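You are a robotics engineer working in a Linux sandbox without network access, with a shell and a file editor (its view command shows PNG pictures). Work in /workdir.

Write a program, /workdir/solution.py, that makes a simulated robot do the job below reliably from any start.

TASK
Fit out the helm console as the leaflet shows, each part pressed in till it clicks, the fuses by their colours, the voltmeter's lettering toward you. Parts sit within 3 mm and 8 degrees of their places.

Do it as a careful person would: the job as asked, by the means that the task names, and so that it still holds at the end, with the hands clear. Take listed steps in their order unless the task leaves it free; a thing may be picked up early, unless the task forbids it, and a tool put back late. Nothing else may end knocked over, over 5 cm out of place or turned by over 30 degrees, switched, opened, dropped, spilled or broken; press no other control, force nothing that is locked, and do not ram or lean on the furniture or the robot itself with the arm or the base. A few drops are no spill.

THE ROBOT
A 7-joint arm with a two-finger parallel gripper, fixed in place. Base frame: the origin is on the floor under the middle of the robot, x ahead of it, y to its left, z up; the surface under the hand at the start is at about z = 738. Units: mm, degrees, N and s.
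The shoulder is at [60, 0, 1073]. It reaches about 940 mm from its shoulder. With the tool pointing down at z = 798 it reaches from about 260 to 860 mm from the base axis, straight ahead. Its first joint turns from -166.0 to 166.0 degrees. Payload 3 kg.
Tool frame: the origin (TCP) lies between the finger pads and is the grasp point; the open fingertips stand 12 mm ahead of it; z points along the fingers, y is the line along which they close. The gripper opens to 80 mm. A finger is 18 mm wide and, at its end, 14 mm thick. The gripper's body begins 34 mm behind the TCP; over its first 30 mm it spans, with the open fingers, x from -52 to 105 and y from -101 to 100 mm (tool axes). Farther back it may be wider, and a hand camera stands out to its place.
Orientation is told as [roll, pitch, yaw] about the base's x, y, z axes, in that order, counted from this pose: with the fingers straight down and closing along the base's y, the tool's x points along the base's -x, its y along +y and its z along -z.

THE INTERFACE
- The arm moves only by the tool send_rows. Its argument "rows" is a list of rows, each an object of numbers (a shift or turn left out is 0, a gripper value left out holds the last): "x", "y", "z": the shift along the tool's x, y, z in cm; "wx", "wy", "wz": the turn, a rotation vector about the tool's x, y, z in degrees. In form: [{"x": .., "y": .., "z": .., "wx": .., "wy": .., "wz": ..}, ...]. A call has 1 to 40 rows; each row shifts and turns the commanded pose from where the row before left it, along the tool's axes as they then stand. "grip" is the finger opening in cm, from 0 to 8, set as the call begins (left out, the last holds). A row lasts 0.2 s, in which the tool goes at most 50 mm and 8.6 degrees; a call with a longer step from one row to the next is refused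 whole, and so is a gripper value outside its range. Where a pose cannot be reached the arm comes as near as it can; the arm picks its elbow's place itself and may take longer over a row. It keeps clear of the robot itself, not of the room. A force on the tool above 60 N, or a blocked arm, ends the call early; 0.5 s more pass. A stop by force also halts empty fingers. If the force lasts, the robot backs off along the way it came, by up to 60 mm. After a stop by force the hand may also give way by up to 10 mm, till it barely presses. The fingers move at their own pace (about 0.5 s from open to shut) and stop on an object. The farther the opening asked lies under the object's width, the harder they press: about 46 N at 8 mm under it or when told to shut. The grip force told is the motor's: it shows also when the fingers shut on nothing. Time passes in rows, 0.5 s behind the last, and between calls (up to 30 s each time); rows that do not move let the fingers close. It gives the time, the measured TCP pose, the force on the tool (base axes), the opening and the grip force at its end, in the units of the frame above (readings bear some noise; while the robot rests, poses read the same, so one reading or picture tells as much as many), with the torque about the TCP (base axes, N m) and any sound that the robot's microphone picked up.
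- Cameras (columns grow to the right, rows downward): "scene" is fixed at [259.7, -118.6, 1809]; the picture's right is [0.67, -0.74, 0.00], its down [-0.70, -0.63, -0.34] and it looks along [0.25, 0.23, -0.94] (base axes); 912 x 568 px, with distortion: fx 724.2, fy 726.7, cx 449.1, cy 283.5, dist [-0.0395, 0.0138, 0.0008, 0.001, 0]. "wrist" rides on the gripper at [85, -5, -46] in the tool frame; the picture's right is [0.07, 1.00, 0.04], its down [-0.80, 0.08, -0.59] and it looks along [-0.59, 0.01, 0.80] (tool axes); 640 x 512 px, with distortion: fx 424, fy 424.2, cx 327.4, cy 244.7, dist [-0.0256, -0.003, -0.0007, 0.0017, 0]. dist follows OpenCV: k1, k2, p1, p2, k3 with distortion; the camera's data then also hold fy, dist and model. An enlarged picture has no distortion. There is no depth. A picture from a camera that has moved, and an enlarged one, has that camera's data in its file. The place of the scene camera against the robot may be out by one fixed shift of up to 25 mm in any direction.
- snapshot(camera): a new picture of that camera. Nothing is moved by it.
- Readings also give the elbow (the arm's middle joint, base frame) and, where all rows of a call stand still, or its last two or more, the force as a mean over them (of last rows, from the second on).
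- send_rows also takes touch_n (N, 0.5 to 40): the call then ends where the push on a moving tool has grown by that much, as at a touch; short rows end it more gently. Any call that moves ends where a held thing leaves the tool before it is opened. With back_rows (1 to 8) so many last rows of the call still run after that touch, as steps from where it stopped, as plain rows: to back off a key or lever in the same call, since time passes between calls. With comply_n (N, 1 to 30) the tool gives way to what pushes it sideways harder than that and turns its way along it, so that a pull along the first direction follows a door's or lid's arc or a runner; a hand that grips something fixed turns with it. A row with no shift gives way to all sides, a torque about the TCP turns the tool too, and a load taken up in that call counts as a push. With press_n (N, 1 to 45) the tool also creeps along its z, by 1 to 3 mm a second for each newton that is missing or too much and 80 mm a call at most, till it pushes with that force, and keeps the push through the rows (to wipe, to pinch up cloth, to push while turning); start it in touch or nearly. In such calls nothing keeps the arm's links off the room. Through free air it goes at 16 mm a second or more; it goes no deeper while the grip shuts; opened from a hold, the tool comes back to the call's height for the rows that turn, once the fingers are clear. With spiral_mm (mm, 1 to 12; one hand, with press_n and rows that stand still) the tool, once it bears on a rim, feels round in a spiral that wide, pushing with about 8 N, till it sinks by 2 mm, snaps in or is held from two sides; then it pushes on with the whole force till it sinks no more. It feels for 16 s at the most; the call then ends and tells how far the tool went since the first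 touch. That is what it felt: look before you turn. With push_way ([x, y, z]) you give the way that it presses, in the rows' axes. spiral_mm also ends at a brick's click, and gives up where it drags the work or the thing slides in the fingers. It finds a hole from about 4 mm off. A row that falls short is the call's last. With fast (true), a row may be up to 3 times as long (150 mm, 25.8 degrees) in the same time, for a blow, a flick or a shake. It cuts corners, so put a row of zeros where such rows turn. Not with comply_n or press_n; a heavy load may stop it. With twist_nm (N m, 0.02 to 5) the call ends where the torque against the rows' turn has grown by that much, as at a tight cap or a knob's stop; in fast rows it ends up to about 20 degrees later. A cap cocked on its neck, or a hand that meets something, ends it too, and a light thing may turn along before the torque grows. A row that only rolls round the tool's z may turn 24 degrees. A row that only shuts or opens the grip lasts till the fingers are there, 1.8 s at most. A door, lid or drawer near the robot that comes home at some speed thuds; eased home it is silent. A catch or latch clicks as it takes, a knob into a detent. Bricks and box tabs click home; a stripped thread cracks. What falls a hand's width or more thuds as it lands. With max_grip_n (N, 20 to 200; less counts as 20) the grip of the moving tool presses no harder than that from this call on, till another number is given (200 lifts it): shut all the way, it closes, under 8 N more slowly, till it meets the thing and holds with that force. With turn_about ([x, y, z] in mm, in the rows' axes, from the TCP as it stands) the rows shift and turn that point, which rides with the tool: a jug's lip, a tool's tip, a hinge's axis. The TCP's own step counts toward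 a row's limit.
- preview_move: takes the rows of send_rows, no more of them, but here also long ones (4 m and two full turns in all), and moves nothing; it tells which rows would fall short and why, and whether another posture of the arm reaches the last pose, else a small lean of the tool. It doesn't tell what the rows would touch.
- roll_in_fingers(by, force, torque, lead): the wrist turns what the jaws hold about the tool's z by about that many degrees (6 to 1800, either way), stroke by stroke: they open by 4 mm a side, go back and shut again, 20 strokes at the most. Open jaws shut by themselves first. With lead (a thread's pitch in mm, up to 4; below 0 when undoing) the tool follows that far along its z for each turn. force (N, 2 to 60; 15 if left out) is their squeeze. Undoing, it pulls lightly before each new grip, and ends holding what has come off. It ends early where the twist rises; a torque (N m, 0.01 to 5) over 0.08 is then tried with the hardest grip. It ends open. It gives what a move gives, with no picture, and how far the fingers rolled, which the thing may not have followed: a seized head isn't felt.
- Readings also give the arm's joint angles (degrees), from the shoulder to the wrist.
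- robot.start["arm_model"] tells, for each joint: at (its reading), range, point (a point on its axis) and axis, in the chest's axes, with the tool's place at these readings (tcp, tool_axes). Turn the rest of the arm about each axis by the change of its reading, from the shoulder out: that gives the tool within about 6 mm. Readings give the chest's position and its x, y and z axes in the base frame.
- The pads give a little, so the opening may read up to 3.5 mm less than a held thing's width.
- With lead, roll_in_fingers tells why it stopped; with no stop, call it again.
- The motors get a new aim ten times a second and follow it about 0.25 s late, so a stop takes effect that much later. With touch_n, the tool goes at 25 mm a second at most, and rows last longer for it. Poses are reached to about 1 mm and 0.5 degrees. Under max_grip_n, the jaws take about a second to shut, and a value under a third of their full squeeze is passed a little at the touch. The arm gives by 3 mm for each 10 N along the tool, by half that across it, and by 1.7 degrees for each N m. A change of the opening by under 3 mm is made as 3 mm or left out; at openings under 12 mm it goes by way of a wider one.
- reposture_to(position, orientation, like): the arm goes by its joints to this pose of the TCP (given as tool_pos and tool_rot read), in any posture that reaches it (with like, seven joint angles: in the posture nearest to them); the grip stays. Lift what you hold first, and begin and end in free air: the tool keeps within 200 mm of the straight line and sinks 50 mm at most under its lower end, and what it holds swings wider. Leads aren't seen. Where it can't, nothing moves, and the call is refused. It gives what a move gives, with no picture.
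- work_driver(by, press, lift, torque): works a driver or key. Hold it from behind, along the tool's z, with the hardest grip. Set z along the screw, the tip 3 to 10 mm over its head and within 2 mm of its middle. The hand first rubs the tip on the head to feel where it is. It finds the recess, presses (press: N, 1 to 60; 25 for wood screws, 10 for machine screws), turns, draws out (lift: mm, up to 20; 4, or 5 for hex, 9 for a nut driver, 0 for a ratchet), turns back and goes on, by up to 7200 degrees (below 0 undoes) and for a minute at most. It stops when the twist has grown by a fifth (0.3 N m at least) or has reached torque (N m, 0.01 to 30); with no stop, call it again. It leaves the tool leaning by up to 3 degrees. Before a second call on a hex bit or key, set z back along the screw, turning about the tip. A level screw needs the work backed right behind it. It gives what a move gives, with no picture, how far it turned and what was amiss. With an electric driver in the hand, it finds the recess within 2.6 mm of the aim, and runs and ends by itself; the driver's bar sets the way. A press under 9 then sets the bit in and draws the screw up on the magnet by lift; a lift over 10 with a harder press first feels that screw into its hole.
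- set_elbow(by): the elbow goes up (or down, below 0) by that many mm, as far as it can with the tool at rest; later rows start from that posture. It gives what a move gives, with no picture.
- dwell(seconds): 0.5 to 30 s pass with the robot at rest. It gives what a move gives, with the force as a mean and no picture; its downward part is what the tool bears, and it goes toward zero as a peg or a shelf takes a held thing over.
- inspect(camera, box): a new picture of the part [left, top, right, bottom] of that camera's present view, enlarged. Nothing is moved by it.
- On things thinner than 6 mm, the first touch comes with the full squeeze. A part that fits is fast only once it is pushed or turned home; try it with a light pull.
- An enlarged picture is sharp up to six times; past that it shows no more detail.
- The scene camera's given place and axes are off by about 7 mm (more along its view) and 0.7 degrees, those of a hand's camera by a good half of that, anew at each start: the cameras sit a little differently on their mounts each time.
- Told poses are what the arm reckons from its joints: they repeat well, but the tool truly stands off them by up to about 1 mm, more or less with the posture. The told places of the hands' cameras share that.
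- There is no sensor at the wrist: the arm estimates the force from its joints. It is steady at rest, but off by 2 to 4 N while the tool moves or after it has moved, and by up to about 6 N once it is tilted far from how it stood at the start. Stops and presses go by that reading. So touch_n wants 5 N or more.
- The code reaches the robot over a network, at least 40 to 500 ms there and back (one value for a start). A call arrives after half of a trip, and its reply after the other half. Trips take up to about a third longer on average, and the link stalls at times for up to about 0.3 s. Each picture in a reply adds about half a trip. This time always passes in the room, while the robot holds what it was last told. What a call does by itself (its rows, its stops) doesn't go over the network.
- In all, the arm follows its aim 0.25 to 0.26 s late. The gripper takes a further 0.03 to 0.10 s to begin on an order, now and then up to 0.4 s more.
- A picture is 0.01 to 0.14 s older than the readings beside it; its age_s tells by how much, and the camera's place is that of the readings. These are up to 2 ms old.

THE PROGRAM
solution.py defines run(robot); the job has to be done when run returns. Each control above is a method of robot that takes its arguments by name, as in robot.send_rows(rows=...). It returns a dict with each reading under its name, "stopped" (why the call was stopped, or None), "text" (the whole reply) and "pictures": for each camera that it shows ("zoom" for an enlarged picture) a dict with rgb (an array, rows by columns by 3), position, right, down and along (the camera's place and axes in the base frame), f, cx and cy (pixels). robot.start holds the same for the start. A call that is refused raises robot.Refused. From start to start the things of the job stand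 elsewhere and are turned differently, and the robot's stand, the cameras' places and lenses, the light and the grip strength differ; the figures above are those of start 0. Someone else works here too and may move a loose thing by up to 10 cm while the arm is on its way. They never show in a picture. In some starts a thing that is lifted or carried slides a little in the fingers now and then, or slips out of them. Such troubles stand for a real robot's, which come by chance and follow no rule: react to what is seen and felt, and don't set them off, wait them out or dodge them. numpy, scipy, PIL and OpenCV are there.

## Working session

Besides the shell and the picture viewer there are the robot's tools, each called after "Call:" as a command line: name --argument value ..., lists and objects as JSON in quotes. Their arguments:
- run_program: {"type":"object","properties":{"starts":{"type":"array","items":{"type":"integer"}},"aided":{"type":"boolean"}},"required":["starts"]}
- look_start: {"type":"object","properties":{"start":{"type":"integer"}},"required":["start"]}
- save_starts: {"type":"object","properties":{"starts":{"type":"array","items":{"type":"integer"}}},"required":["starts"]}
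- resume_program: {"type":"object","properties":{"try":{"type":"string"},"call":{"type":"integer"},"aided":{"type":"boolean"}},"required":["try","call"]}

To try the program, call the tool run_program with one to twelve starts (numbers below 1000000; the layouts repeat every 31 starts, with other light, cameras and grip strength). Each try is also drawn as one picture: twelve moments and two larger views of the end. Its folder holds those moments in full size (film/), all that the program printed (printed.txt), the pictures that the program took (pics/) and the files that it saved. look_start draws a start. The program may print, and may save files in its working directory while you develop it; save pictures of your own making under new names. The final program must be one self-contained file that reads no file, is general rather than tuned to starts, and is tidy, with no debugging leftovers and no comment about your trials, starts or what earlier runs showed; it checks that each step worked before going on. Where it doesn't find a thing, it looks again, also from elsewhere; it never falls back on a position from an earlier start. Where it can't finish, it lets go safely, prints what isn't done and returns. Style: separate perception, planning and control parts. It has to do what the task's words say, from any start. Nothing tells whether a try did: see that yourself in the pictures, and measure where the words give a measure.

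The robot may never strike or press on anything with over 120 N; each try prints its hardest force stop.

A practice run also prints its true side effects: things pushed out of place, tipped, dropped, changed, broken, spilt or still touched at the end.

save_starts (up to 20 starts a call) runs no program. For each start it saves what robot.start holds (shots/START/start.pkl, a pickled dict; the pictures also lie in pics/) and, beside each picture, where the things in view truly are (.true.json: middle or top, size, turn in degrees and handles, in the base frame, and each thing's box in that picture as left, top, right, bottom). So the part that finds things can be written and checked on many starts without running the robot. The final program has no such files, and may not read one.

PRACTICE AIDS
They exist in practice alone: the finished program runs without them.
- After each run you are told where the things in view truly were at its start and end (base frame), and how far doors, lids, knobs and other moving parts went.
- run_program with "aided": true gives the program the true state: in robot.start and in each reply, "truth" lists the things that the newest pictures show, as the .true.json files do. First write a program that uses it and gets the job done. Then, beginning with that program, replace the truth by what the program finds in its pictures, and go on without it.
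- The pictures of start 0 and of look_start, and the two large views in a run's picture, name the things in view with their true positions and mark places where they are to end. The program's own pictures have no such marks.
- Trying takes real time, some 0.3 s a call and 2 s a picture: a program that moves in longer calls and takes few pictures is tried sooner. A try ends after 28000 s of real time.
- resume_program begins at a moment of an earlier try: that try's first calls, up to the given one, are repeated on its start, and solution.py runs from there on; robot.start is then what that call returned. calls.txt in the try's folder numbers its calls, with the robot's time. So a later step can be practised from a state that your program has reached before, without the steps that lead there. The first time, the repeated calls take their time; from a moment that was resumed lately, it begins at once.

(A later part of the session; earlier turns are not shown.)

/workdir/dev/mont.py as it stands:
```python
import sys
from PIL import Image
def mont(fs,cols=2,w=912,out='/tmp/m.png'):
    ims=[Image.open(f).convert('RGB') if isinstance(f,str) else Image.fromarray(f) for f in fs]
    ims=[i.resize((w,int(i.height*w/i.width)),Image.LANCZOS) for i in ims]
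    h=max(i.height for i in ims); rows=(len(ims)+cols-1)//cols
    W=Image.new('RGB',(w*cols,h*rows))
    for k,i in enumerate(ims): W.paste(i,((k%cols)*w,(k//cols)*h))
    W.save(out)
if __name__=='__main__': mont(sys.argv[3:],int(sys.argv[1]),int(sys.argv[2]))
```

```bash
cd /workdir; cat src/g_arm.py src/e_planning.py
```

```text
from e_planning import *  # BUILD-DROP


# ======================================================================================
# Control: the arm and its camera
# ======================================================================================

class Setback(Exception):
    """A step did not work; the job looks again and tries anew."""


class NoWay(Setback):
    """The arm cannot get to a posture."""


class Arm:
    """The robot's controls, in terms of poses."""

    def __init__(self, robot):
        self.robot = robot
        self.model = ArmModel(robot.start)
        self.clicks = 0
        self.held, self.held_gap = None, 0.0        # the held part's pose is in tool axes
        self._read(robot.start)
        self.aim = self.pose                        # the commanded pose
        self.lens = View(robot.start['pictures']['wrist'])
        self.told_camera = inverse(self.pose) @ self.lens.told
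        self.mount = np.eye(4)

    def _read(self, reply):
        self.pose = reading_pose(reply)
        self.joints, self.gap = np.array(reply['joint angles']), reply['finger_gap']
        self.force = np.array(reply['force'])
        self.clicks += any(sound in str(reply.get('heard')) for sound in ('click', 'snap'))
        return reply

    def move(self, target, stride=20, **options):
        """Moves the commanded pose straight to a target; tells whether it got there."""
        six, (distance, angle) = difference(self.aim, target), apart(self.aim, target)
        count = int(np.clip(np.ceil(max(distance / stride, angle / 6)), 1, 40))
        rows = []
        for k in range(count):
            axes = nudged(self.aim, six * k / count)[:3, :3]
            row = np.hstack([six[:3] @ axes / 10, six[3:] @ axes]) / count
            rows.append(dict(zip(('x', 'y', 'z', 'wx', 'wy', 'wz'), row.tolist())))
        stopped = self._read(self.robot.send_rows(rows=rows, **options))['stopped']
        if not stopped:
            self.aim = target
        elif "row's line" in stopped:
            got = difference(self.aim, self.pose)[:3] @ unit(six[:3])
            self.aim = nudged(self.aim, six * got / max(distance, 0.1))
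        else:
            self.aim = self.pose
        return not stopped

    def rise(self, height, stride=20, **options):
        return self.move(shift(0, 0, height) @ self.aim, stride, **options)

    def grip(self, gap, force=200):
        self._read(self.robot.send_rows(rows=[{'z': 0}] * 2, max_grip_n=force,
                                        grip=float(np.clip(gap, 0, FULL_GAP)) / 10))

    def push(self, force, lowest):
        """Pushes straight down till something clicks, the force is reached or the tool is at a
        height, and eases off again; tells whether it clicked.

        The aim is led aside by as much as the arm will bend, so that the push stays straight.
        """
        clicks, start, give = self.clicks, self.aim, self.model.give(self.joints, Z)
        offset, bias = start[2, 3] - self.pose[2, 3], np.clip(self.force[2], -3, 3)

        def aim(load):
            return nudged(shift(0, 0, self.pose[2, 3] + offset - start[2, 3]) @ start, -load * give)

        load = 0.0
        while self.clicks == clicks and load < force and self.pose[2, 3] > lowest:
            load, height = min(force, max(load + 2, self.force[2] - bias + 5)), self.pose[2, 3]
            if not self.move(aim(load), 0.8):
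                break
            if self.pose[2, 3] < height - 1.5:      # it has given way
                load = min(load, 8)
        self.move(aim(0), 1.5)
        return self.clicks > clicks

    def hold(self, thing):
        self.held, self.held_gap = thing, self.gap

    def holds(self):
        return self.held is not None and self.gap > max(0.7, self.held_gap - 2.5)

    def release(self, gap):
        """Opens the fingers; wider, if they have sprung open and shut again on something else."""
        self.held = None
        self.grip(gap)
        if gap and self.gap > gap + 1:
            self.grip(self.gap + 5)

    def load(self):
        """Points of the held part, in tool axes."""
        if not self.held:
            return np.zeros((0, 3))
        return apply(self.held.pose, box_skin(self.held.shape, 15))

    def swing(self, goal):
        """Goes to a posture by the joints; a way that the robot refuses is taken in halves."""
        span = np.abs(goal - self.joints).max()
        if span < 0.3 or self._reposture(goal):
            return
        if span < 10:
            raise NoWay('the robot refused a move')
        self.swing((self.joints + goal) / 2)
        self.swing(goal)

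    def _reposture(self, goal):
        poses = self.model.tool_poses(np.linspace(self.joints, goal, 9))
        path = poses[:, :3, 3]
        bulge = np.linalg.norm(path - np.linspace(path[0], path[-1], 9), axis=1).max()
        if bulge > 120 or path[:, 2].min() < min(path[0, 2], path[-1, 2]) - 30:
            return False
        angles = Rotation.from_matrix((poses[-1] @ TOOL_DOWN)[:3, :3]).as_euler('xyz', True)
        try:
            reply = self.robot.reposture_to(position=path[-1].tolist(), orientation=angles.tolist(),
                                            like=goal.tolist())
        except self.robot.Refused:
            return False
        stopped = self._read(reply)['stopped']
        self.aim = self.pose if stopped else poses[-1]
        if stopped:
            raise Setback(f'the arm stopped on its way: {stopped}')
        return True

    @property
    def camera(self):
        """The hand camera's pose in tool axes."""
        return self.told_camera @ self.mount

    def look(self, at=None, radius=0, past_load=True):
        """A picture from the hand's camera: the whole, or enlarged about a point."""
        blockers = [(finger_shape(self.gap), self.pose)]
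        if self.held and past_load:
            load = self.load()
            blockers.append((Shape([load + 2 * unit(load - self.held.middle)]), self.pose))
        if at is None:
            picture = self.robot.snapshot(camera='wrist')['pictures']['wrist']
            return View(picture, self.mount, blockers)
        self.lens.pose, size = self.pose @ self.camera, self.lens.size
        half = size / 2 * np.clip(2 * radius * self.lens.pixels_per_mm(at) / size[1], 1 / 6, 1)
        middle = np.clip(self.lens.project(at), half, size - half)
        box = np.hstack([middle - half, middle + half]).round().tolist()
        picture = self.robot.inspect(camera='wrist', box=box)['pictures']['zoom']
        return View(picture, self.mount, blockers)
from d_things import *  # BUILD-DROP


# ======================================================================================
# Planning: the robot's body, what is in its way, and its postures
# ======================================================================================

TOOL_DOWN = pose_of(np.diag([-1.0, 1.0, -1.0]))
FINGERTIP, FULL_GAP = 12.0, 80.0
PAD = np.array([(-9, -6), (9, -6), (9, FINGERTIP), (-9, FINGERTIP)])     # its corners' x and z


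def skin(front, back, spacing):
    """Points on the front and the sides of a body between two rectangles."""
    sizes = [np.linalg.norm(d) for d in (back[1] - back[0], back[3] - back[0], back[0] - front[0])]
    u, v, w = np.meshgrid(*(np.linspace(0, 1, int(s / spacing) + 2) for s in sizes))
    outer = (u % 1 == 0) | (v % 1 == 0) | (w == 0)
    u, v, w = u[outer, None], v[outer, None], w[outer, None]
    ends = [r[0] + u * (r[1] - r[0]) + v * (r[3] - r[0]) for r in (front, back)]
    return ends[0] + w * (ends[1] - ends[0])


def box_skin(shape, spacing):
    """Points on the box around a shape."""
    size = shape.high - shape.low
    return skin(*(rectangle(*size[:2], end[2]) for end in (shape.low, shape.high)), spacing)


def finger_ends(gap):
    return [(rectangle(18, 14, FINGERTIP, (0, side * (gap / 2 + 7))),
             rectangle(21, 26, -34, (0, side * (gap / 2 + 13)))) for side in (-1, 1)]


@functools.lru_cache(maxsize=None)
def finger_points(gap):
    return np.vstack([skin(*ends, 5) for ends in finger_ends(gap)])


def finger_shape(gap):
    """The fingers as they hide things from the hand's camera."""
    fingers = [np.vstack(ends) for ends in finger_ends(gap)]
    return Shape([f + 1.2 * np.sign(f - f.mean(0)) for f in fingers])


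HAND_POINTS = np.vstack([
    skin(rectangle(39, 196, -34), rectangle(63, 206, -92), 11),
    skin(rectangle(21, 36, -44.5, (-41.5, 0)), rectangle(21, 36, -81, (-41.5, 0)), 9),
    apply(shift(84.3, 0, -55.3) @ turn(Y, -34),
          skin(rectangle(25, 25, 0), rectangle(25, 25, -25), 7))])


class Obstacles:
    """Boxes above a table."""

    def __init__(self, table_z, boxes):
        self.table_z = table_z
        self.backs = np.array([inverse(pose) for pose, _ in boxes]).reshape(-1, 4, 4)
        self.halves = np.array([half for _, half in boxes]).reshape(-1, 3)

    def _distances(self, points, which):
        backs = self.backs[which]
        local = points @ backs[:, :3, :3].transpose(0, 2, 1) + backs[:, None, :3, 3]
        beyond = np.abs(local) - self.halves[which, None]
        return np.linalg.norm(np.maximum(beyond, 0), axis=2) + np.minimum(beyond.max(2), 0)

    def gap(self, points, radii=0.0, cap=30.0):
        """The least distance of points or balls from the boxes, up to cap."""
        middle = points.mean(0, keepdims=True)
        span = np.max(np.linalg.norm(points - middle, axis=1) + radii)
        near = self._distances(middle, slice(None))[:, 0] < span + cap
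        return (self._distances(points, near) - radii).min(initial=cap)

    def hand_gap(self, tool, opening, graze=0.0):
        """The hand's distance from the boxes; only the fingers may touch the table.

        graze: how much nearer the fingers may come than the rest of the hand.
        """
        body, fingers = apply(tool, HAND_POINTS), apply(tool, finger_points(round(opening)))
        if min(body[:, 2].min() - 1, fingers[:, 2].min() + 0.5) < self.table_z:
            return -1.0
        return min(self.gap(fingers) + graze, self.gap(body))

    def swept_gap(self, tool, opening, offset, least):
        """The hand's least distance on a straight shift; it stops at the first one under least."""
        gap = np.inf
        for share in np.linspace(0, 1, int(np.linalg.norm(offset) / 15) + 2):
            gap = min(gap, self.hand_gap(shift(share * offset) @ tool, opening))
            if gap < least:
                break
        return gap

    @classmethod
    def of(cls, bench, without=None):
        """All that stands on the bench and around it."""
        fixed = [(bench.shape, bench.console), (bench.feet, bench.console)]
        things = [(t.shape, t.pose) for t in bench.loose + bench.fitted if t is not without]
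        return cls(bench.table_z, bench.room.boxes + [
            box_around(solid, pose) for shape, pose in fixed + things for solid in shape.solids])


class ArmModel:
    """The arm's kinematics and springiness, and balls that cover its links."""

    JOINT_GIVE = np.array([0.45] * 4 + [1.7] * 3) * 1e-6      # radians per N mm
    TOOL_GIVE = np.array([0.17, 0.17, 0.32])                  # mm per N

    def __init__(self, start):
        model = start['arm_model']
        chest = pose_of(np.array(start['chest axes']).T, start['chest position'])
        self.zero = np.array(model['at'])
        self.low, self.high = np.array(model['range']).T
        self.points = apply(chest, model['point'])
        self.axes = unit(model['axis']) @ chest[:3, :3].T
        self.tool = reading_pose(start)
        self.shoulder = self.points[0]
        self.crosses = np.cross(np.eye(3), self.axes[:, None])
        (_, shoulder, upper, elbow, wrist, _, flange), axes = self.points, self.axes
        balls = [(2, shoulder + k * (upper - shoulder), 70) for k in (0.6, 1.0)]
        balls += [(2, elbow + k * axes[3], 68) for k in (-55, 55)]
        balls += [(3, wrist - k * axes[4], 64) for k in (384, 310, 235)]
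        balls += [(4, wrist - back * axes[4] + out * axes[5], radius) for back, out, radius
                  in ((190, 45, 55), (130, 80, 42), (65, 85, 44), (0, 75, 57), (0, 0, 57))]
        balls += [(5, flange - k * axes[6], 53) for k in (75, 110, 145)]
        balls += [(6, apply(self.tool, at), radius) for at, radius
                  in (((0, 0, -135), 47), ((-43, -43, -122), 28), ((0, 85, -110), 22))]
        self.links, self.centres, self.radii = (np.array(column) for column in zip(*balls))
        self.barred = []        # postures to which no way was found

    def is_barred(self, joints):
        return any(np.abs(joints - other).max() < 6 for other in self.barred)

    def frames(self, joints):
        """The links' motions since the start, for rows of joint angles: (rows, 7, 4, 4)."""
        a = np.radians(np.atleast_2d(joints) - self.zero)[..., None, None]
        frames = np.tile(np.eye(4), a.shape)
        frames[..., :3, :3] += (np.sin(a) * self.crosses
                                + (1 - np.cos(a)) * (self.crosses @ self.crosses))
        frames[..., :3, 3] = self.points - (frames[..., :3, :3] @ self.points[..., None])[..., 0]
        for k in range(1, 7):
            frames[:, k] = frames[:, k - 1] @ frames[:, k]
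        return frames

    def tool_poses(self, joints):
        return self.frames(joints)[:, 6] @ self.tool

    def balls(self, joints):
        frames = self.frames(joints)[:, self.links]
        return (frames[..., :3, :3] @ self.centres[..., None])[..., 0] + frames[..., :3, 3]

    def effects(self, frames):
        """The tool's shift and turn for a radian of each joint: (rows, 7, 6)."""
        axes = (frames[..., :3, :3] @ self.axes[..., None])[..., 0]
        points = (frames[..., :3, :3] @ self.points[..., None])[..., 0] + frames[..., :3, 3]
        return np.dstack([np.cross(axes, (frames[:, 6:] @ self.tool)[..., :3, 3] - points), axes])

    def give(self, joints, way):
        """How the tool shifts and turns for each newton that pushes it along a way."""
        frames = self.frames(joints)
        effects, axes = self.effects(frames)[0], (frames[0, 6] @ self.tool)[:3, :3]
        six = (effects[:, :3] @ way * self.JOINT_GIVE) @ effects
        return np.hstack([six[:3] + axes @ (way @ axes * self.TOOL_GIVE), np.degrees(six[3:])])

    def solve(self, tool, seeds):
        """Joint angles near each seed that give a tool pose; only valid rows are returned."""
        joints = np.array(seeds, float, ndmin=2)
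        ease = np.array([1, 1, 0.05, 1, 1, 1, 4])
        for _ in range(30):
            frames = self.frames(joints)
            now = frames[:, 6] @ self.tool
            spin = Rotation.from_matrix(tool[:3, :3] @ now[:, :3, :3].transpose(0, 2, 1))
            error = np.hstack([(tool[:3, 3] - now[:, :3, 3]) / 300, spin.as_rotvec()])
            reached = np.linalg.norm(error, axis=1) < 1e-3
            if reached.all():
                break
            effect = self.effects(frames) / (300, 300, 300, 1, 1, 1)
            eased = effect * ease[:, None]
            step = np.degrees(eased @ np.linalg.solve(
                effect.transpose(0, 2, 1) @ eased + 1e-3 * np.eye(6), error[..., None]))[..., 0]
            joints += step / np.maximum(1, np.abs(step[:, :6]).max(1, keepdims=True) / 20)
            joints[:, 3] = np.maximum(joints[:, 3], 33)         # short of the stretched elbow
        joints = (joints - self.low + 10) % 360 + self.low - 10
        return joints[reached & np.all((joints > self.low + 4) & (joints < self.high - 4), axis=1)]

    def strain(self, joints):
        """How awkward postures are: near their limits, stretched or twisted."""
        joints = np.atleast_2d(joints)
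        room = np.minimum(joints - self.low, self.high - joints)
        return (np.sum(np.maximum(0, 1 - room / 18) ** 2, axis=1) * 3
                + np.maximum(0, (60 - joints[:, 3]) / 18) ** 2
                + (joints[:, 2] / 50) ** 2 + (joints[:, 4] / 110) ** 4)

    def postures(self, tool):
        """The elbow-up postures for a tool pose, easiest first."""
        bearing = heading(apply(tool, (0, 0, -200)) - self.shoulder)
        joints = self.solve(tool, [(bearing - 0.8 * swivel, 30, swivel, 105, roll, 45, -45)
                                   for swivel in (0, -25, 25, -50, 50) for roll in (-40, 40)])
        joints = joints[(joints[:, 1] > -35) & (np.abs(joints[:, 2]) < 70)
                        & (np.abs(joints[:, 4]) < 140)]
        return joints[np.argsort(self.strain(joints))]


def reading_pose(reading):
    spin = Rotation.from_euler('xyz', reading['tool_rot'], degrees=True).as_matrix()
    return pose_of(spin, reading['tool_pos']) @ TOOL_DOWN


class Motion:
    """Finds postures and routes that keep the arm off the obstacles."""

    ARM_MARGIN = 10

    def __init__(self, model, obstacles):
        self.model, self.obstacles = model, obstacles

    def arm_is_clear(self, joints):
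        centres, radii = self.model.balls(joints)[0], self.model.radii
        forearm = self.model.links > 3
        from_column = np.linalg.norm((centres - self.model.shoulder)[:, :2], axis=1) - radii
        return (self.obstacles.gap(centres, radii) > self.ARM_MARGIN
                and np.min(centres[:, 2] - radii) > self.obstacles.table_z + self.ARM_MARGIN
                and from_column[forearm].min() > 130 and not self.model.is_barred(joints))

    def follow(self, joints, tool):
        """The posture that a short straight move to a tool pose leads to, or None."""
        found = self.model.solve(tool, joints)
        if len(found) and np.abs(found[0] - joints).max() < 50 and self.arm_is_clear(found[0]):
            return found[0]
        return None

    def posture(self, tool, offset=(0, 0, 0)):
        """A clear posture at an offset from a tool pose, from which the arm can go on to it.

        Gives the posture and its strain, or None.
        """
        for joints in self.model.postures(tool):
            if self.arm_is_clear(joints):
                above = self.follow(joints, shift(offset) @ tool)
                if above is not None:
                    return above, self.model.strain([joints, above]).max()
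        return None

    def clearance(self, joints, opening, load):
        """How far the arm, the hand and its load are from everything."""
        hand = np.vstack([HAND_POINTS[::3], finger_points(round(opening))[::5], load])
        points = apply(self.model.tool_poses(joints)[0], hand)
        return min(self.obstacles.gap(points), points[:, 2].min() - self.obstacles.table_z,
                   self.obstacles.gap(self.model.balls(joints)[0], self.model.radii) + 8)

    def leg_is_clear(self, start, end, opening, load):
        needed = min(16, self.clearance(start, opening, load) - 0.5,
                     max(self.clearance(end, opening, load) - 0.5, 1))
        steps = np.linspace(start, end, int(np.abs(end - start).max() / 2.5) + 3)
        return all(self.clearance(joints, opening, load) >= needed for joints in steps[1:])

    def _raised(self, joints):
        """Postures with the tool lifted straight up, or up and towards the robot."""
        tool = self.model.tool_poses(joints)[0]
        inward = unit((self.model.shoulder - tool[:3, 3]) * (1, 1, 0))
        for way in (Z, Z + 0.7 * inward):
            found = joints
            for height in (45, 90, 150, 240):
                found = self.follow(found, shift(height * way) @ tool)
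                if found is None:
                    break
                yield found

    def _hubs(self, start, goal):
        """Postures with the tool pointing down near the robot, where it has room to turn."""
        foot = shift(self.model.shoulder[:2], self.obstacles.table_z)
        for reach, height in ((450, 150), (400, 330)):
            for hub in self.model.postures(foot @ shift(reach, 0, height) @ TOOL_DOWN)[:1]:
                for first, last in itertools.product(np.linspace(start, goal, 3), repeat=2):
                    yield np.hstack([first[0], hub[1:6], last[6]])

    def route(self, start, goal, opening, load):
        """Postures to pass through on the way to the goal, or None; load is in tool axes."""
        if self.leg_is_clear(start, goal, opening, load):
            return [goal]
        vias = [via for via in (*self._raised(start), *self._raised(goal), *self._hubs(start, goal))
                if self.clearance(via, opening, load) > 8]
        stops = np.array([start, goal, *vias])
        turns = (stops[:, None] - stops) * (1, 1, 1, 1, 0.5, 0.5, 0.3)
        lengths = np.linalg.norm(turns, axis=2) + 15

        @functools.cache
        def is_clear(a, b):
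            return self.leg_is_clear(stops[a], stops[b], opening, load)

        while (onward := dijkstra(lengths, indices=1, return_predecessors=True)[1])[0] >= 0:
            path = [0]
            while path[-1] != 1 and is_clear(path[-1], onward[path[-1]]):
                path.append(onward[path[-1]])
            if path[-1] == 1:
                return list(stops[path[1:]])
            lengths[onward[path[-1]], path[-1]] = np.inf
        return None

    def viewpoints(self, camera, target, distance, lean=Z, spin=0.0):
        """Postures from which the hand's camera faces a target, best first.

        The camera is wanted in the direction lean from the target, and turned by spin from the
        arm's own plane.
        """
        bearing = heading(target - self.model.shoulder)
        options = []
        for tilt, side, yaw in itertools.product((0, 10, 20, 30, 42), (0, -50, 50), (0, -35, 35)):
            way = apply(turn(apply(turn(Z, bearing + side), Y), -tilt), unit(lean))
            right = unit(np.cross(way, apply(turn(Z, bearing + spin + yaw), X)))
            eye = pose_of(np.column_stack([right, np.cross(right, way), -way]),
                          target + distance * way)
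            if tilt or not side:
                options.append((tilt + abs(side) / 12 + abs(yaw) / 4, eye @ inverse(camera)))
        for _, tool in sorted(options, key=lambda option: option[0]):
            found = self.obstacles.hand_gap(tool, FULL_GAP) > 20 and self.posture(tool)
            if found and found[1] < 2:
                yield found[0]
```

```bash
cd /workdir; sed -n 160,345p runs/052_start277/calls.txt | awk '{printf "%s:%s:%s ", $1,$2,substr($4,1,4)}'
```

```text
160:248.8:send 161:252.2:repo 162:252.3:snap 163:252.5:insp 164:253.6:send 165:255.7:send 166:258.1:send 167:258.2:insp 168:259.9:send 169:261.1:send 170:261.2:insp 171:262.6:send 172:265.6:send 173:270.8:repo 174:270.8:snap 175:271.0:insp 176:275.3:send 177:277.9:send 178:279.2:send 179:280.5:send 180:281.6:send 181:282.8:send 182:284.6:send 183:285.9:send 184:287.1:send 185:288.3:send 186:289.4:send 187:290.4:send 188:292.1:send 189:293.5:send 190:294.9:send 191:296.1:send 192:297.0:send 193:298.0:send 194:299.2:send 195:300.2:send 196:301.1:send 197:302.3:send 198:303.2:send 199:306.0:send 200:307.6:send 201:310.9:send 202:312.1:send 203:313.1:send 204:314.7:repo 205:314.7:snap 206:318.0:send 207:320.4:send 208:322.1:send 209:323.9:send 210:325.7:send 211:327.6:send 212:329.6:send 213:331.1:send 214:335.3:send 215:336.2:send 216:339.4:send 217:370.4:send 218:372.9:repo 219:372.9:snap 220:373.1:insp 221:374.9:send 222:377.3:send 223:380.8:send 224:382.6:send 225:385.1:send 226:386.8:send 227:390.2:send 228:392.7:repo 229:392.8:snap 230:396.0:repo 231:397.9:repo 232:398.0:snap 233:400.4:repo 234:400.5:snap 235:402.5:repo 236:402.5:snap 237:404.4:repo 238:404.5:snap 239:407.4:repo 240:407.4:snap 241:410.2:repo 242:410.2:snap 243:413.2:repo 244:413.3:snap 245:415.4:repo 246:415.4:snap 247:417.5:repo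 248:417.5:snap 249:418.1:insp 250:419.8:repo 251:419.9:snap 252:420.4:insp 253:422.5:repo 254:422.5:snap 255:422.9:insp 256:426.3:repo 257:426.4:snap 258:426.8:insp 259:430.1:repo 260:430.2:snap 261:430.8:insp 262:433.4:repo 263:433.5:snap 264:433.9:insp 265:440.8:repo 266:440.9:snap 267:441.2:insp 268:444.2:repo 269:444.3:snap 270:446.3:repo 271:446.4:snap 272:446.9:insp 273:452.1:repo 274:452.2:snap 275:452.5:insp 276:459.5:repo 277:459.6:snap 278:462.2:repo 279:462.2:snap 280:465.6:repo 281:465.6:snap 282:467.5:repo 283:467.6:snap 284:470.6:repo 285:470.7:snap 286:472.9:repo 287:473.0:snap 288:474.9:repo 289:475.0:snap 290:476.6:repo 291:476.6:snap 292:478.8:repo 293:478.9:snap 294:481.5:repo 295:481.6:snap 296:484.8:repo 297:484.8:snap 298:487.6:repo 299:487.6:snap 300:489.2:repo 301:489.3:snap 302:491.0:repo 303:491.1:snap 304:492.9:repo 305:493.0:snap 306:495.7:repo 307:495.8:snap 308:500.2:send 309:502.2:repo 310:502.2:snap 311:502.5:insp 312:503.5:send 313:505.7:send 314:508.1:send 315:508.1:insp 316:510.3:send 317:511.5:send 318:511.6:insp 319:513.0:send 320:515.8:send 321:518.9:repo 322:518.9:insp 323:520.7:snap 324:523.8:send 325:526.2:send 326:527.4:send 327:530.5:send 328:531.7:send 329:534.0:send 330:537.3:repo 331:537.4:snap 332:537.6:insp 333:538.7:send 334:540.8:send 335:543.2:send 336:543.3:insp 337:545.1:send 338:546.3:send 339:546.4:insp 340:548.0:send 341:551.0:send 342:556.3:repo 343:556.3:snap 344:556.5:insp 345:560.8:send 
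```

```bash
cd /workdir; sed -n 345,412p runs/052_start277/calls.txt | awk '{printf "%s:%s:%s ", $1,$2,substr($4,1,4)}'; echo; sed -n 60,160p runs/052_start277/calls.txt | awk '{printf "%s:%s:%s ", $1,$2,substr($4,1,4)}'; cd runs/052_start277/pics; python3 /workdir/dev/mont.py 4 480 156_wrist.png 157_zoom.png 158_zoom.png 163_wrist.png 164_zoom.png 168_wrist.png 256_wrist.png 257_zoom.png 267_wrist.png 424_wrist.png 425_zoom.png 434_wrist.png
```

```text
345:560.8:send 346:563.6:send 347:565.0:send 348:566.1:send 349:567.5:send 350:568.5:send 351:570.2:send 352:571.6:send 353:572.8:send 354:574.0:send 355:575.1:send 356:576.3:send 357:578.1:send 358:579.2:send 359:582.4:send 360:583.6:send 361:584.5:send 362:586.1:repo 363:586.2:snap 364:589.5:send 365:591.8:send 366:593.8:send 367:595.8:send 368:597.3:send 369:599.1:send 370:600.7:send 371:602.2:send 372:603.2:send 373:607.4:send 374:608.3:send 375:611.5:send 376:614.2:send 377:616.7:repo 378:616.8:snap 379:617.0:insp 380:618.9:send 381:621.2:send 382:624.2:send 383:625.8:send 384:627.7:send 385:629.3:send 386:632.6:send 387:637.1:repo 388:637.2:snap 389:637.6:insp 390:641.0:send 391:643.7:repo 392:643.8:snap 393:644.0:insp 394:645.0:send 395:647.2:send 396:649.6:send 397:649.6:insp 398:651.8:send 399:652.9:send 400:653.0:insp 401:654.0:send 402:657.0:send 403:659.9:repo 404:659.9:insp 405:661.7:snap 406:664.6:send 407:667.0:send 408:668.2:send 409:671.6:send 410:672.8:send 411:675.0:send 412:677.5:repo 
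60:75.3:repo 61:75.3:snap 62:75.7:insp 63:76.1:insp 64:76.5:insp 65:81.5:insp 66:82.0:insp 67:82.3:insp 68:84.6:repo 69:84.7:snap 70:87.0:send 71:90.0:repo 72:92.3:repo 73:92.3:snap 74:92.5:insp 75:93.6:send 76:96.0:send 77:98.4:send 78:98.4:insp 79:99.6:send 80:99.7:insp 81:101.9:send 82:104.8:send 83:110.0:repo 84:110.0:snap 85:110.2:insp 86:113.9:send 87:116.7:send 88:118.3:send 89:119.7:send 90:121.0:send 91:123.0:send 92:124.6:send 93:125.9:send 94:127.3:send 95:128.8:send 96:130.2:send 97:131.8:send 98:133.3:send 99:134.7:send 100:138.5:send 101:140.0:send 102:141.6:send 103:143.0:send 104:144.5:send 105:145.9:send 106:147.4:send 107:150.2:send 108:151.4:send 109:154.8:send 110:156.0:send 111:157.0:send 112:157.8:repo 113:157.9:snap 114:161.2:send 115:163.6:send 116:165.1:send 117:166.7:send 118:168.1:send 119:169.4:send 120:170.8:send 121:172.1:send 122:173.5:send 123:175.1:send 124:176.2:send 125:180.4:send 126:181.4:send 127:184.7:send 128:192.4:send 129:194.7:repo 130:194.8:snap 131:195.1:insp 132:196.1:insp 133:197.3:send 134:199.3:send 135:202.5:send 136:204.8:repo 137:204.9:snap 138:205.3:insp 139:212.7:send 140:215.2:repo 141:215.3:snap 142:215.5:insp 143:216.5:send 144:218.7:send 145:221.0:send 146:221.1:insp 147:223.0:send 148:224.1:send 149:224.2:insp 150:225.7:send 151:228.5:send 152:229.5:repo 153:229.6:insp 154:230.8:snap 155:233.9:send 156:236.1:send 157:237.3:send 158:240.4:send 159:241.6:send 160:248.8:send 
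```

View /tmp/m.png

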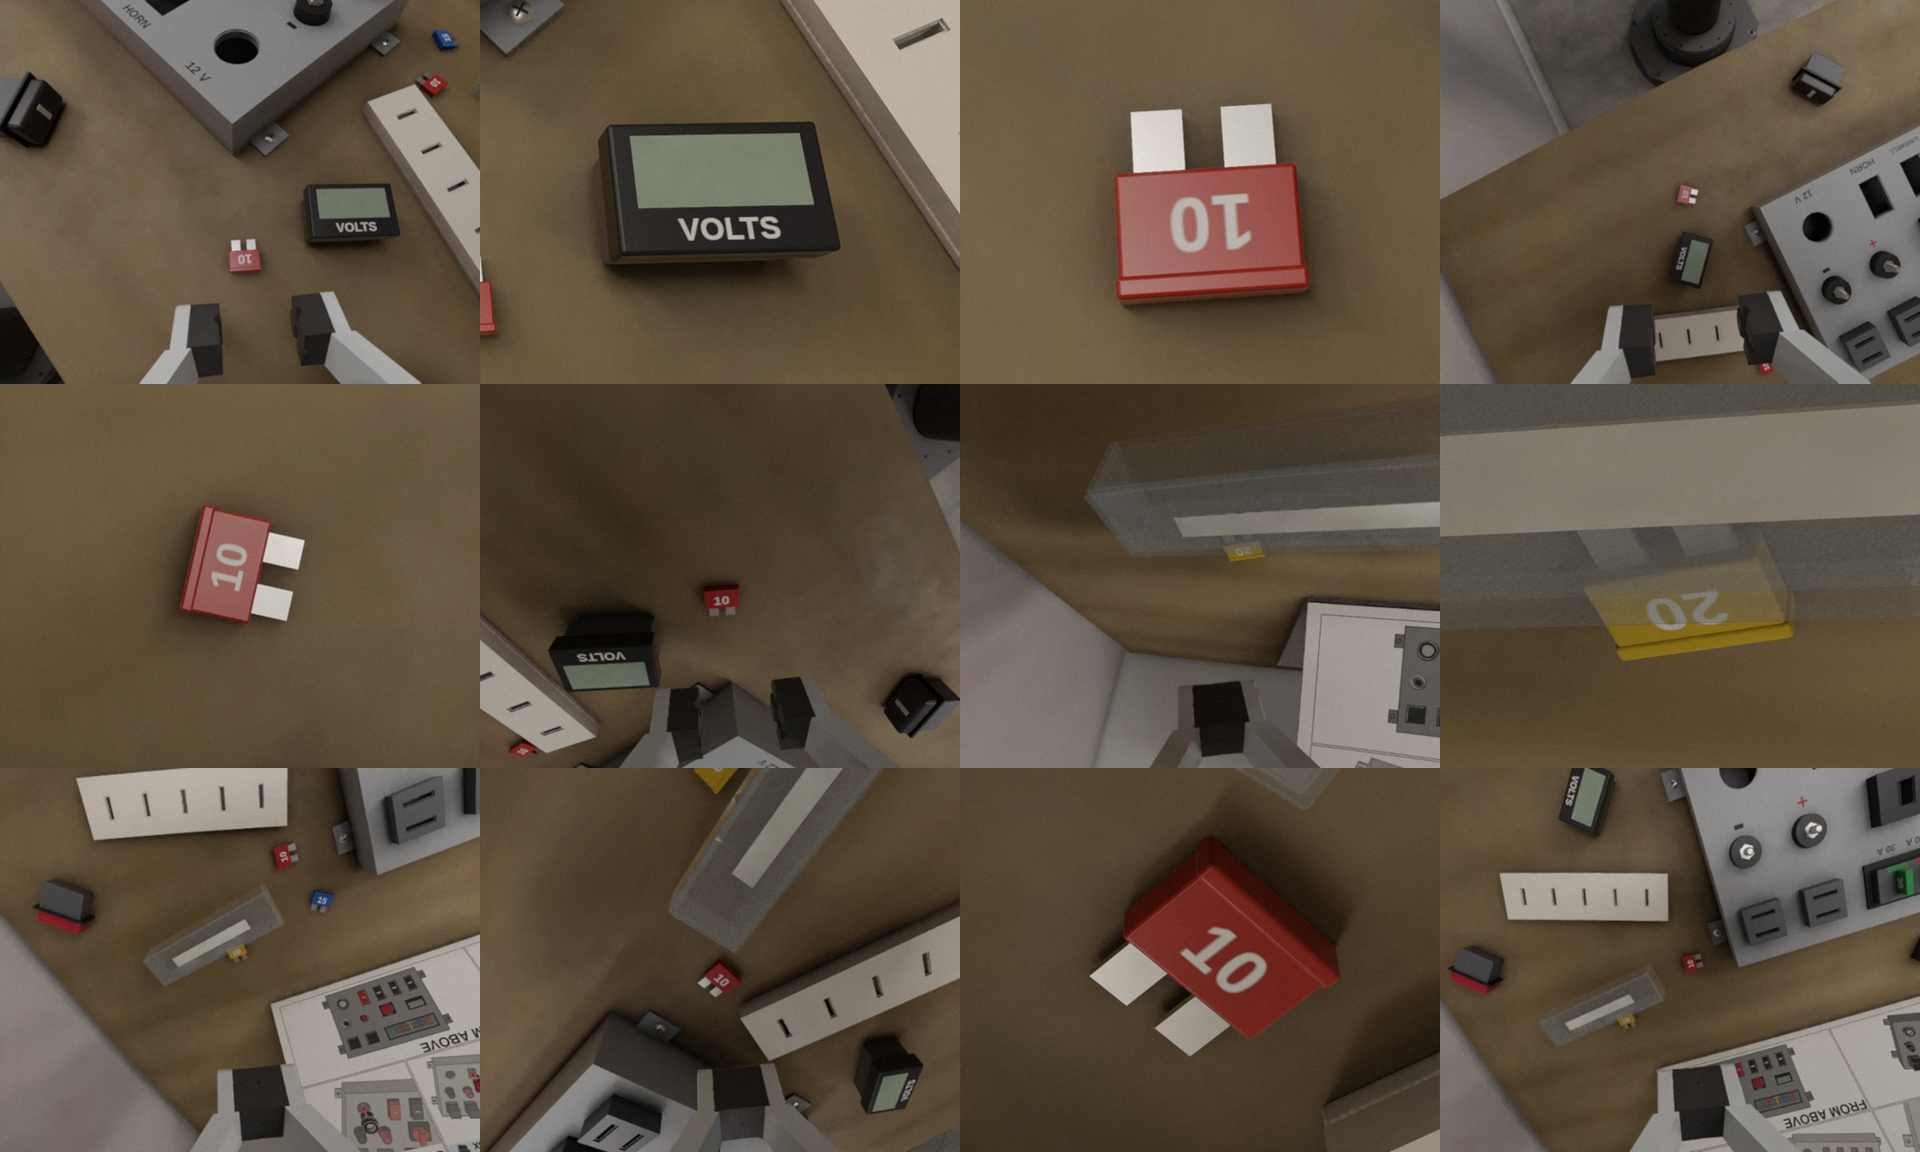

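```bash
cd /workdir; cat > solution.py <<'E'
def run(robot):
    print(robot.start['text'])
    robot.snapshot(camera='scene')
    robot.snapshot(camera='wrist')
E
```

```text
(no output)
```

Call:
resume_program --try "052_start277" --call 134

```text
start 277: the program ran to its end; ended at 200 s after 2 calls; force stops 0; side effects: none; picture: runs/054_start277/film.png
truly, at the start (base frame, mm): lamp rocker middle [421.0, 268.0, 751.0], turned 172.0 degrees; lamp rocker middle [394.0, 570.0, 751.0], turned -20.0 degrees; lamp rocker middle [475.0, 743.0, 751.0], turned 103.0 degrees; horn rocker middle [846.0, 148.0, 751.0], turned -179.0 degrees; voltmeter middle [641.0, 202.0, 753.0], turned 4.0 degrees; power outlet barrel middle [226.0, 465.0, 759.0], turned 159.0 degrees; main switch grip middle [338.0, 426.0, 755.0], turned 171.0 degrees; cube relay middle [605.0, 575.0, 753.0], turned 106.0 degrees; cube relay middle [234.0, 702.0, 753.0], turned 22.0 degrees; terminal boot middle [463.0, 645.0, 749.0], turned 175.0 degrees; terminal boot middle [394.0, 804.0, 749.0], turned -49.0 degrees; blade fuse middle [728.0, 320.0, 741.0], turned 131.0 degrees; blade fuse middle [753.0, 370.0, 741.0], turned 11.0 degrees; blade fuse middle [872.0, 306.0, 741.0], turned -116.0 degrees; blade fuse middle [582.0, 178.0, 741.0], turned 96.0 degrees; blade fuse middle [722.0, 227.0, 754.0], turned 116.0 degrees
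truly, at the end (base frame, mm): lamp rocker middle [421.0, 268.0, 751.0], turned 172.0 degrees; lamp rocker middle [394.0, 570.0, 751.0], turned -20.0 degrees; lamp rocker middle [475.0, 743.0, 751.0], turned 103.0 degrees; horn rocker middle [846.0, 148.0, 751.0], turned -179.0 degrees; voltmeter middle [641.0, 202.0, 753.0], turned 4.0 degrees; power outlet barrel middle [226.0, 465.0, 759.0], turned 159.0 degrees; main switch grip middle [338.0, 426.0, 755.0], turned 171.0 degrees; cube relay middle [605.0, 575.0, 753.0], turned 106.0 degrees; cube relay middle [234.0, 702.0, 753.0], turned 22.0 degrees; terminal boot middle [463.0, 645.0, 749.0], turned 175.0 degrees; terminal boot middle [394.0, 804.0, 749.0], turned -49.0 degrees; blade fuse middle [728.0, 320.0, 741.0], turned 131.0 degrees; blade fuse middle [753.0, 370.0, 741.0], turned 11.0 degrees; blade fuse middle [872.0, 306.0, 741.0], turned -116.0 degrees; blade fuse middle [582.0, 178.0, 741.0], turned 96.0 degrees; blade fuse middle [582.0, 460.0, 794.0], turned -45.0 degrees
time_s: 199.3
tool_pos: [584.5, 151.9, 790.7]
tool_rot: [0.2, 49.0, -83.6]
force: [1.2, -1.3, -2.1]
torque: [0.18, -0.06, 0.03]
finger_gap: 31.0
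finger_force: 0.0
joint angles: [0.7, 34.0, 4.1, 119.8, 65.8, 52.9, 33.6]
elbow: [305.0, 9.0, 1289.1]
joints allow a turn about the tool's z of: [80.0, -320.0]
chest position: [-0.1, 0.0, 1072.9]
chest axes: [[1.0, 0.0, 0.0], [0.0, 1.0, 0.0], [0.0, 0.0, 1.0]]
stopped in row 7: the force on the tool changed by as much as was asked; the commanded pose now lies on the row's line, as far along as the tool got
```

Call:
resume_program --try "052_start277" --call 133

```text
start 277: the program ran to its end; ended at 198 s after 2 calls; force stops 0; side effects: none; picture: runs/055_start277/film.png
truly, at the start (base frame, mm): lamp rocker middle [421.0, 268.0, 751.0], turned 172.0 degrees; lamp rocker middle [394.0, 570.0, 751.0], turned -20.0 degrees; lamp rocker middle [475.0, 743.0, 751.0], turned 103.0 degrees; horn rocker middle [846.0, 148.0, 751.0], turned -179.0 degrees; voltmeter middle [641.0, 202.0, 753.0], turned 4.0 degrees; power outlet barrel middle [226.0, 465.0, 759.0], turned 159.0 degrees; main switch grip middle [338.0, 426.0, 755.0], turned 171.0 degrees; cube relay middle [605.0, 575.0, 753.0], turned 106.0 degrees; cube relay middle [234.0, 702.0, 753.0], turned 22.0 degrees; terminal boot middle [463.0, 645.0, 749.0], turned 175.0 degrees; terminal boot middle [394.0, 804.0, 749.0], turned -49.0 degrees; blade fuse middle [728.0, 320.0, 741.0], turned 131.0 degrees; blade fuse middle [753.0, 370.0, 741.0], turned 11.0 degrees; blade fuse middle [872.0, 306.0, 741.0], turned -116.0 degrees; blade fuse middle [582.0, 178.0, 741.0], turned 96.0 degrees; blade fuse middle [722.0, 227.0, 754.0], turned 116.0 degrees
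truly, at the end (base frame, mm): lamp rocker middle [421.0, 268.0, 751.0], turned 172.0 degrees; lamp rocker middle [394.0, 570.0, 751.0], turned -20.0 degrees; lamp rocker middle [475.0, 743.0, 751.0], turned 103.0 degrees; horn rocker middle [846.0, 148.0, 751.0], turned -179.0 degrees; voltmeter middle [641.0, 202.0, 753.0], turned 4.0 degrees; power outlet barrel middle [226.0, 465.0, 759.0], turned 159.0 degrees; main switch grip middle [338.0, 426.0, 755.0], turned 171.0 degrees; cube relay middle [605.0, 575.0, 753.0], turned 106.0 degrees; cube relay middle [234.0, 702.0, 753.0], turned 22.0 degrees; terminal boot middle [463.0, 645.0, 749.0], turned 175.0 degrees; terminal boot middle [394.0, 804.0, 749.0], turned -49.0 degrees; blade fuse middle [728.0, 320.0, 741.0], turned 131.0 degrees; blade fuse middle [753.0, 370.0, 741.0], turned 11.0 degrees; blade fuse middle [872.0, 306.0, 741.0], turned -116.0 degrees; blade fuse middle [582.0, 178.0, 741.0], turned 96.0 degrees; blade fuse middle [582.0, 460.0, 794.0], turned -45.0 degrees
time_s: 197.3
tool_pos: [586.4, 141.7, 813.3]
tool_rot: [0.3, 49.0, -82.5]
force: [2.7, 0.5, -4.1]
mean force: [2.72, 0.53, -4.03]
torque: [0.22, 0.14, 0.35]
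finger_gap: 31.0
finger_force: 0.0
joint angles: [0.3, 31.1, 3.1, 120.4, 63.2, 55.3, 35.3]
elbow: [293.9, 6.0, 1300.9]
joints allow a turn about the tool's z of: [80.0, -320.0]
chest position: [-0.1, 0.0, 1072.9]
chest axes: [[1.0, 0.0, 0.0], [0.0, 1.0, 0.0], [0.0, 0.0, 1.0]]
```

Call:
resume_program --try "052_start277" --call 225

```text
start 277: the program ran to its end; ended at 385 s after 2 calls; force stops 1, the hardest at 220 N; side effects: the hand isn't clear of hp cover; picture: runs/056_start277/film.png
truly, at the start (base frame, mm): lamp rocker middle [421.0, 268.0, 751.0], turned 172.0 degrees; lamp rocker middle [394.0, 570.0, 751.0], turned -20.0 degrees; lamp rocker middle [475.0, 743.0, 751.0], turned 103.0 degrees; horn rocker middle [846.0, 148.0, 751.0], turned -179.0 degrees; voltmeter middle [641.0, 202.0, 753.0], turned 4.0 degrees; power outlet barrel middle [226.0, 465.0, 759.0], turned 159.0 degrees; main switch grip middle [338.0, 426.0, 755.0], turned 171.0 degrees; cube relay middle [605.0, 575.0, 753.0], turned 106.0 degrees; cube relay middle [234.0, 702.0, 753.0], turned 22.0 degrees; terminal boot middle [463.0, 645.0, 749.0], turned 175.0 degrees; terminal boot middle [394.0, 804.0, 749.0], turned -49.0 degrees; blade fuse middle [728.0, 320.0, 741.0], turned 131.0 degrees; blade fuse middle [753.0, 370.0, 741.0], turned 11.0 degrees; blade fuse middle [872.0, 306.0, 741.0], turned -116.0 degrees; blade fuse middle [582.0, 178.0, 741.0], turned 96.0 degrees; blade fuse middle [722.0, 227.0, 754.0], turned 116.0 degrees
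truly, at the end (base frame, mm): lamp rocker middle [421.0, 268.0, 751.0], turned 172.0 degrees; lamp rocker middle [394.0, 570.0, 751.0], turned -20.0 degrees; lamp rocker middle [475.0, 743.0, 751.0], turned 103.0 degrees; horn rocker middle [846.0, 148.0, 751.0], turned -179.0 degrees; power outlet barrel middle [226.0, 465.0, 759.0], turned 159.0 degrees; main switch grip middle [338.0, 426.0, 755.0], turned 171.0 degrees; cube relay middle [605.0, 575.0, 753.0], turned 106.0 degrees; cube relay middle [234.0, 702.0, 753.0], turned 22.0 degrees; terminal boot middle [463.0, 645.0, 749.0], turned 175.0 degrees; terminal boot middle [394.0, 804.0, 749.0], turned -49.0 degrees; blade fuse middle [753.0, 370.0, 741.0], turned 11.0 degrees; blade fuse middle [835.0, 318.0, 741.0], turned -134.0 degrees; blade fuse middle [565.0, 477.0, 794.0], turned -45.0 degrees; blade fuse middle [582.0, 460.0, 794.0], turned -45.0 degrees; fuse cover middle [823.0, 286.0, 753.0], turned -37.0 degrees; spare fuse block middle [722.0, 227.0, 745.0], turned -64.0 degrees
time_s: 385.1
tool_pos: [849.3, 324.9, 759.8]
tool_rot: [-14.9, -30.6, 45.6]
force: [0.7, -0.6, 0.3]
torque: [-0.17, -0.09, 0.02]
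finger_gap: 0.0
finger_force: 27.5
joint angles: [25.3, 74.2, -4.6, 58.1, 1.4, 14.3, -17.3]
elbow: [358.0, 134.0, 1080.1]
joints allow a turn about the tool's z of: [160.0, -220.0]
chest position: [-0.7, -0.3, 1072.9]
chest axes: [[1.0, 0.0, 0.0006], [0.0, 1.0, 0.0003], [-0.0006, -0.0003, 1.0]]
stops so far: 1, the hardest at 220 N
stopped in row 10: the force on the tool passed its limit at 220 N (the readings are from after the stop); the commanded pose is now the measured one
```

Call:
resume_program --try "052_start277" --call 463

```text
start 277: the program ran to its end; ended at 755 s after 2 calls; force stops 1, the hardest at 220 N; side effects: hp fuse0 is still touched; picture: runs/057_start277/film.png
truly, at the start (base frame, mm): lamp rocker middle [421.0, 268.0, 751.0], turned 172.0 degrees; lamp rocker middle [394.0, 570.0, 751.0], turned -20.0 degrees; lamp rocker middle [475.0, 743.0, 751.0], turned 103.0 degrees; horn rocker middle [846.0, 148.0, 751.0], turned -179.0 degrees; voltmeter middle [641.0, 202.0, 753.0], turned 4.0 degrees; power outlet barrel middle [226.0, 465.0, 759.0], turned 159.0 degrees; main switch grip middle [338.0, 426.0, 755.0], turned 171.0 degrees; cube relay middle [605.0, 575.0, 753.0], turned 106.0 degrees; cube relay middle [234.0, 702.0, 753.0], turned 22.0 degrees; terminal boot middle [463.0, 645.0, 749.0], turned 175.0 degrees; terminal boot middle [394.0, 804.0, 749.0], turned -49.0 degrees; blade fuse middle [728.0, 320.0, 741.0], turned 131.0 degrees; blade fuse middle [753.0, 370.0, 741.0], turned 11.0 degrees; blade fuse middle [872.0, 306.0, 741.0], turned -116.0 degrees; blade fuse middle [582.0, 178.0, 741.0], turned 96.0 degrees; blade fuse middle [722.0, 227.0, 754.0], turned 116.0 degrees
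truly, at the end (base frame, mm): lamp rocker middle [394.0, 570.0, 751.0], turned -20.0 degrees; lamp rocker middle [475.0, 743.0, 751.0], turned 103.0 degrees; horn rocker middle [846.0, 148.0, 751.0], turned -179.0 degrees; voltmeter middle [641.0, 202.0, 753.0], turned 4.0 degrees; power outlet barrel middle [226.0, 465.0, 759.0], turned 159.0 degrees; cube relay middle [605.0, 575.0, 753.0], turned 106.0 degrees; cube relay middle [234.0, 702.0, 753.0], turned 22.0 degrees; terminal boot middle [463.0, 645.0, 749.0], turned 175.0 degrees; terminal boot middle [394.0, 804.0, 749.0], turned -49.0 degrees; blade fuse middle [513.0, 527.0, 794.0], turned -45.0 degrees; blade fuse middle [531.0, 511.0, 794.0], turned -45.0 degrees; blade fuse middle [835.0, 318.0, 741.0], turned -134.0 degrees; blade fuse middle [565.0, 477.0, 794.0], turned -45.0 degrees; blade fuse middle [582.0, 460.0, 794.0], turned -45.0 degrees; fuse cover middle [823.0, 286.0, 753.0], turned -37.0 degrees; leaflet middle [799.0, 593.0, 872.0], turned -45.0 degrees
time_s: 754.3
tool_pos: [514.8, 527.3, 815.7]
tool_rot: [-0.1, -0.2, 135.3]
force: [3.0, -4.1, 45.8]
torque: [0.02, 0.02, 0.18]
finger_gap: 0.0
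finger_force: 27.5
joint angles: [47.7, 44.9, 1.7, 90.7, -1.4, 44.3, -85.4]
elbow: [248.0, 210.0, 1239.1]
joints allow a turn about the tool's z of: [230.0, -150.0]
chest position: [-0.8, -0.8, 1072.9]
chest axes: [[1.0, 0.0, 0.0007], [0.0, 1.0, 0.0008], [-0.0007, -0.0008, 1.0]]
stops so far: 1, the hardest at 220 N
```

```bash
cd /workdir; ls runs/056_start277/pics runs/056_start277/film; python3 dev/mont.py 2 900 runs/056_start277/pics/*_scene.png runs/056_start277/pics/*_wrist.png
```

```text
runs/056_start277/film:
00_197s.png
01_213s.png
02_224s.png
03_236s.png
04_249s.png
05_263s.png
06_294s.png
07_311s.png
08_328s.png
09_370s.png
10_385s.png
11_385s.png

runs/056_start277/pics:
265_scene.json
265_scene.png
266_wrist.json
266_wrist.png
```

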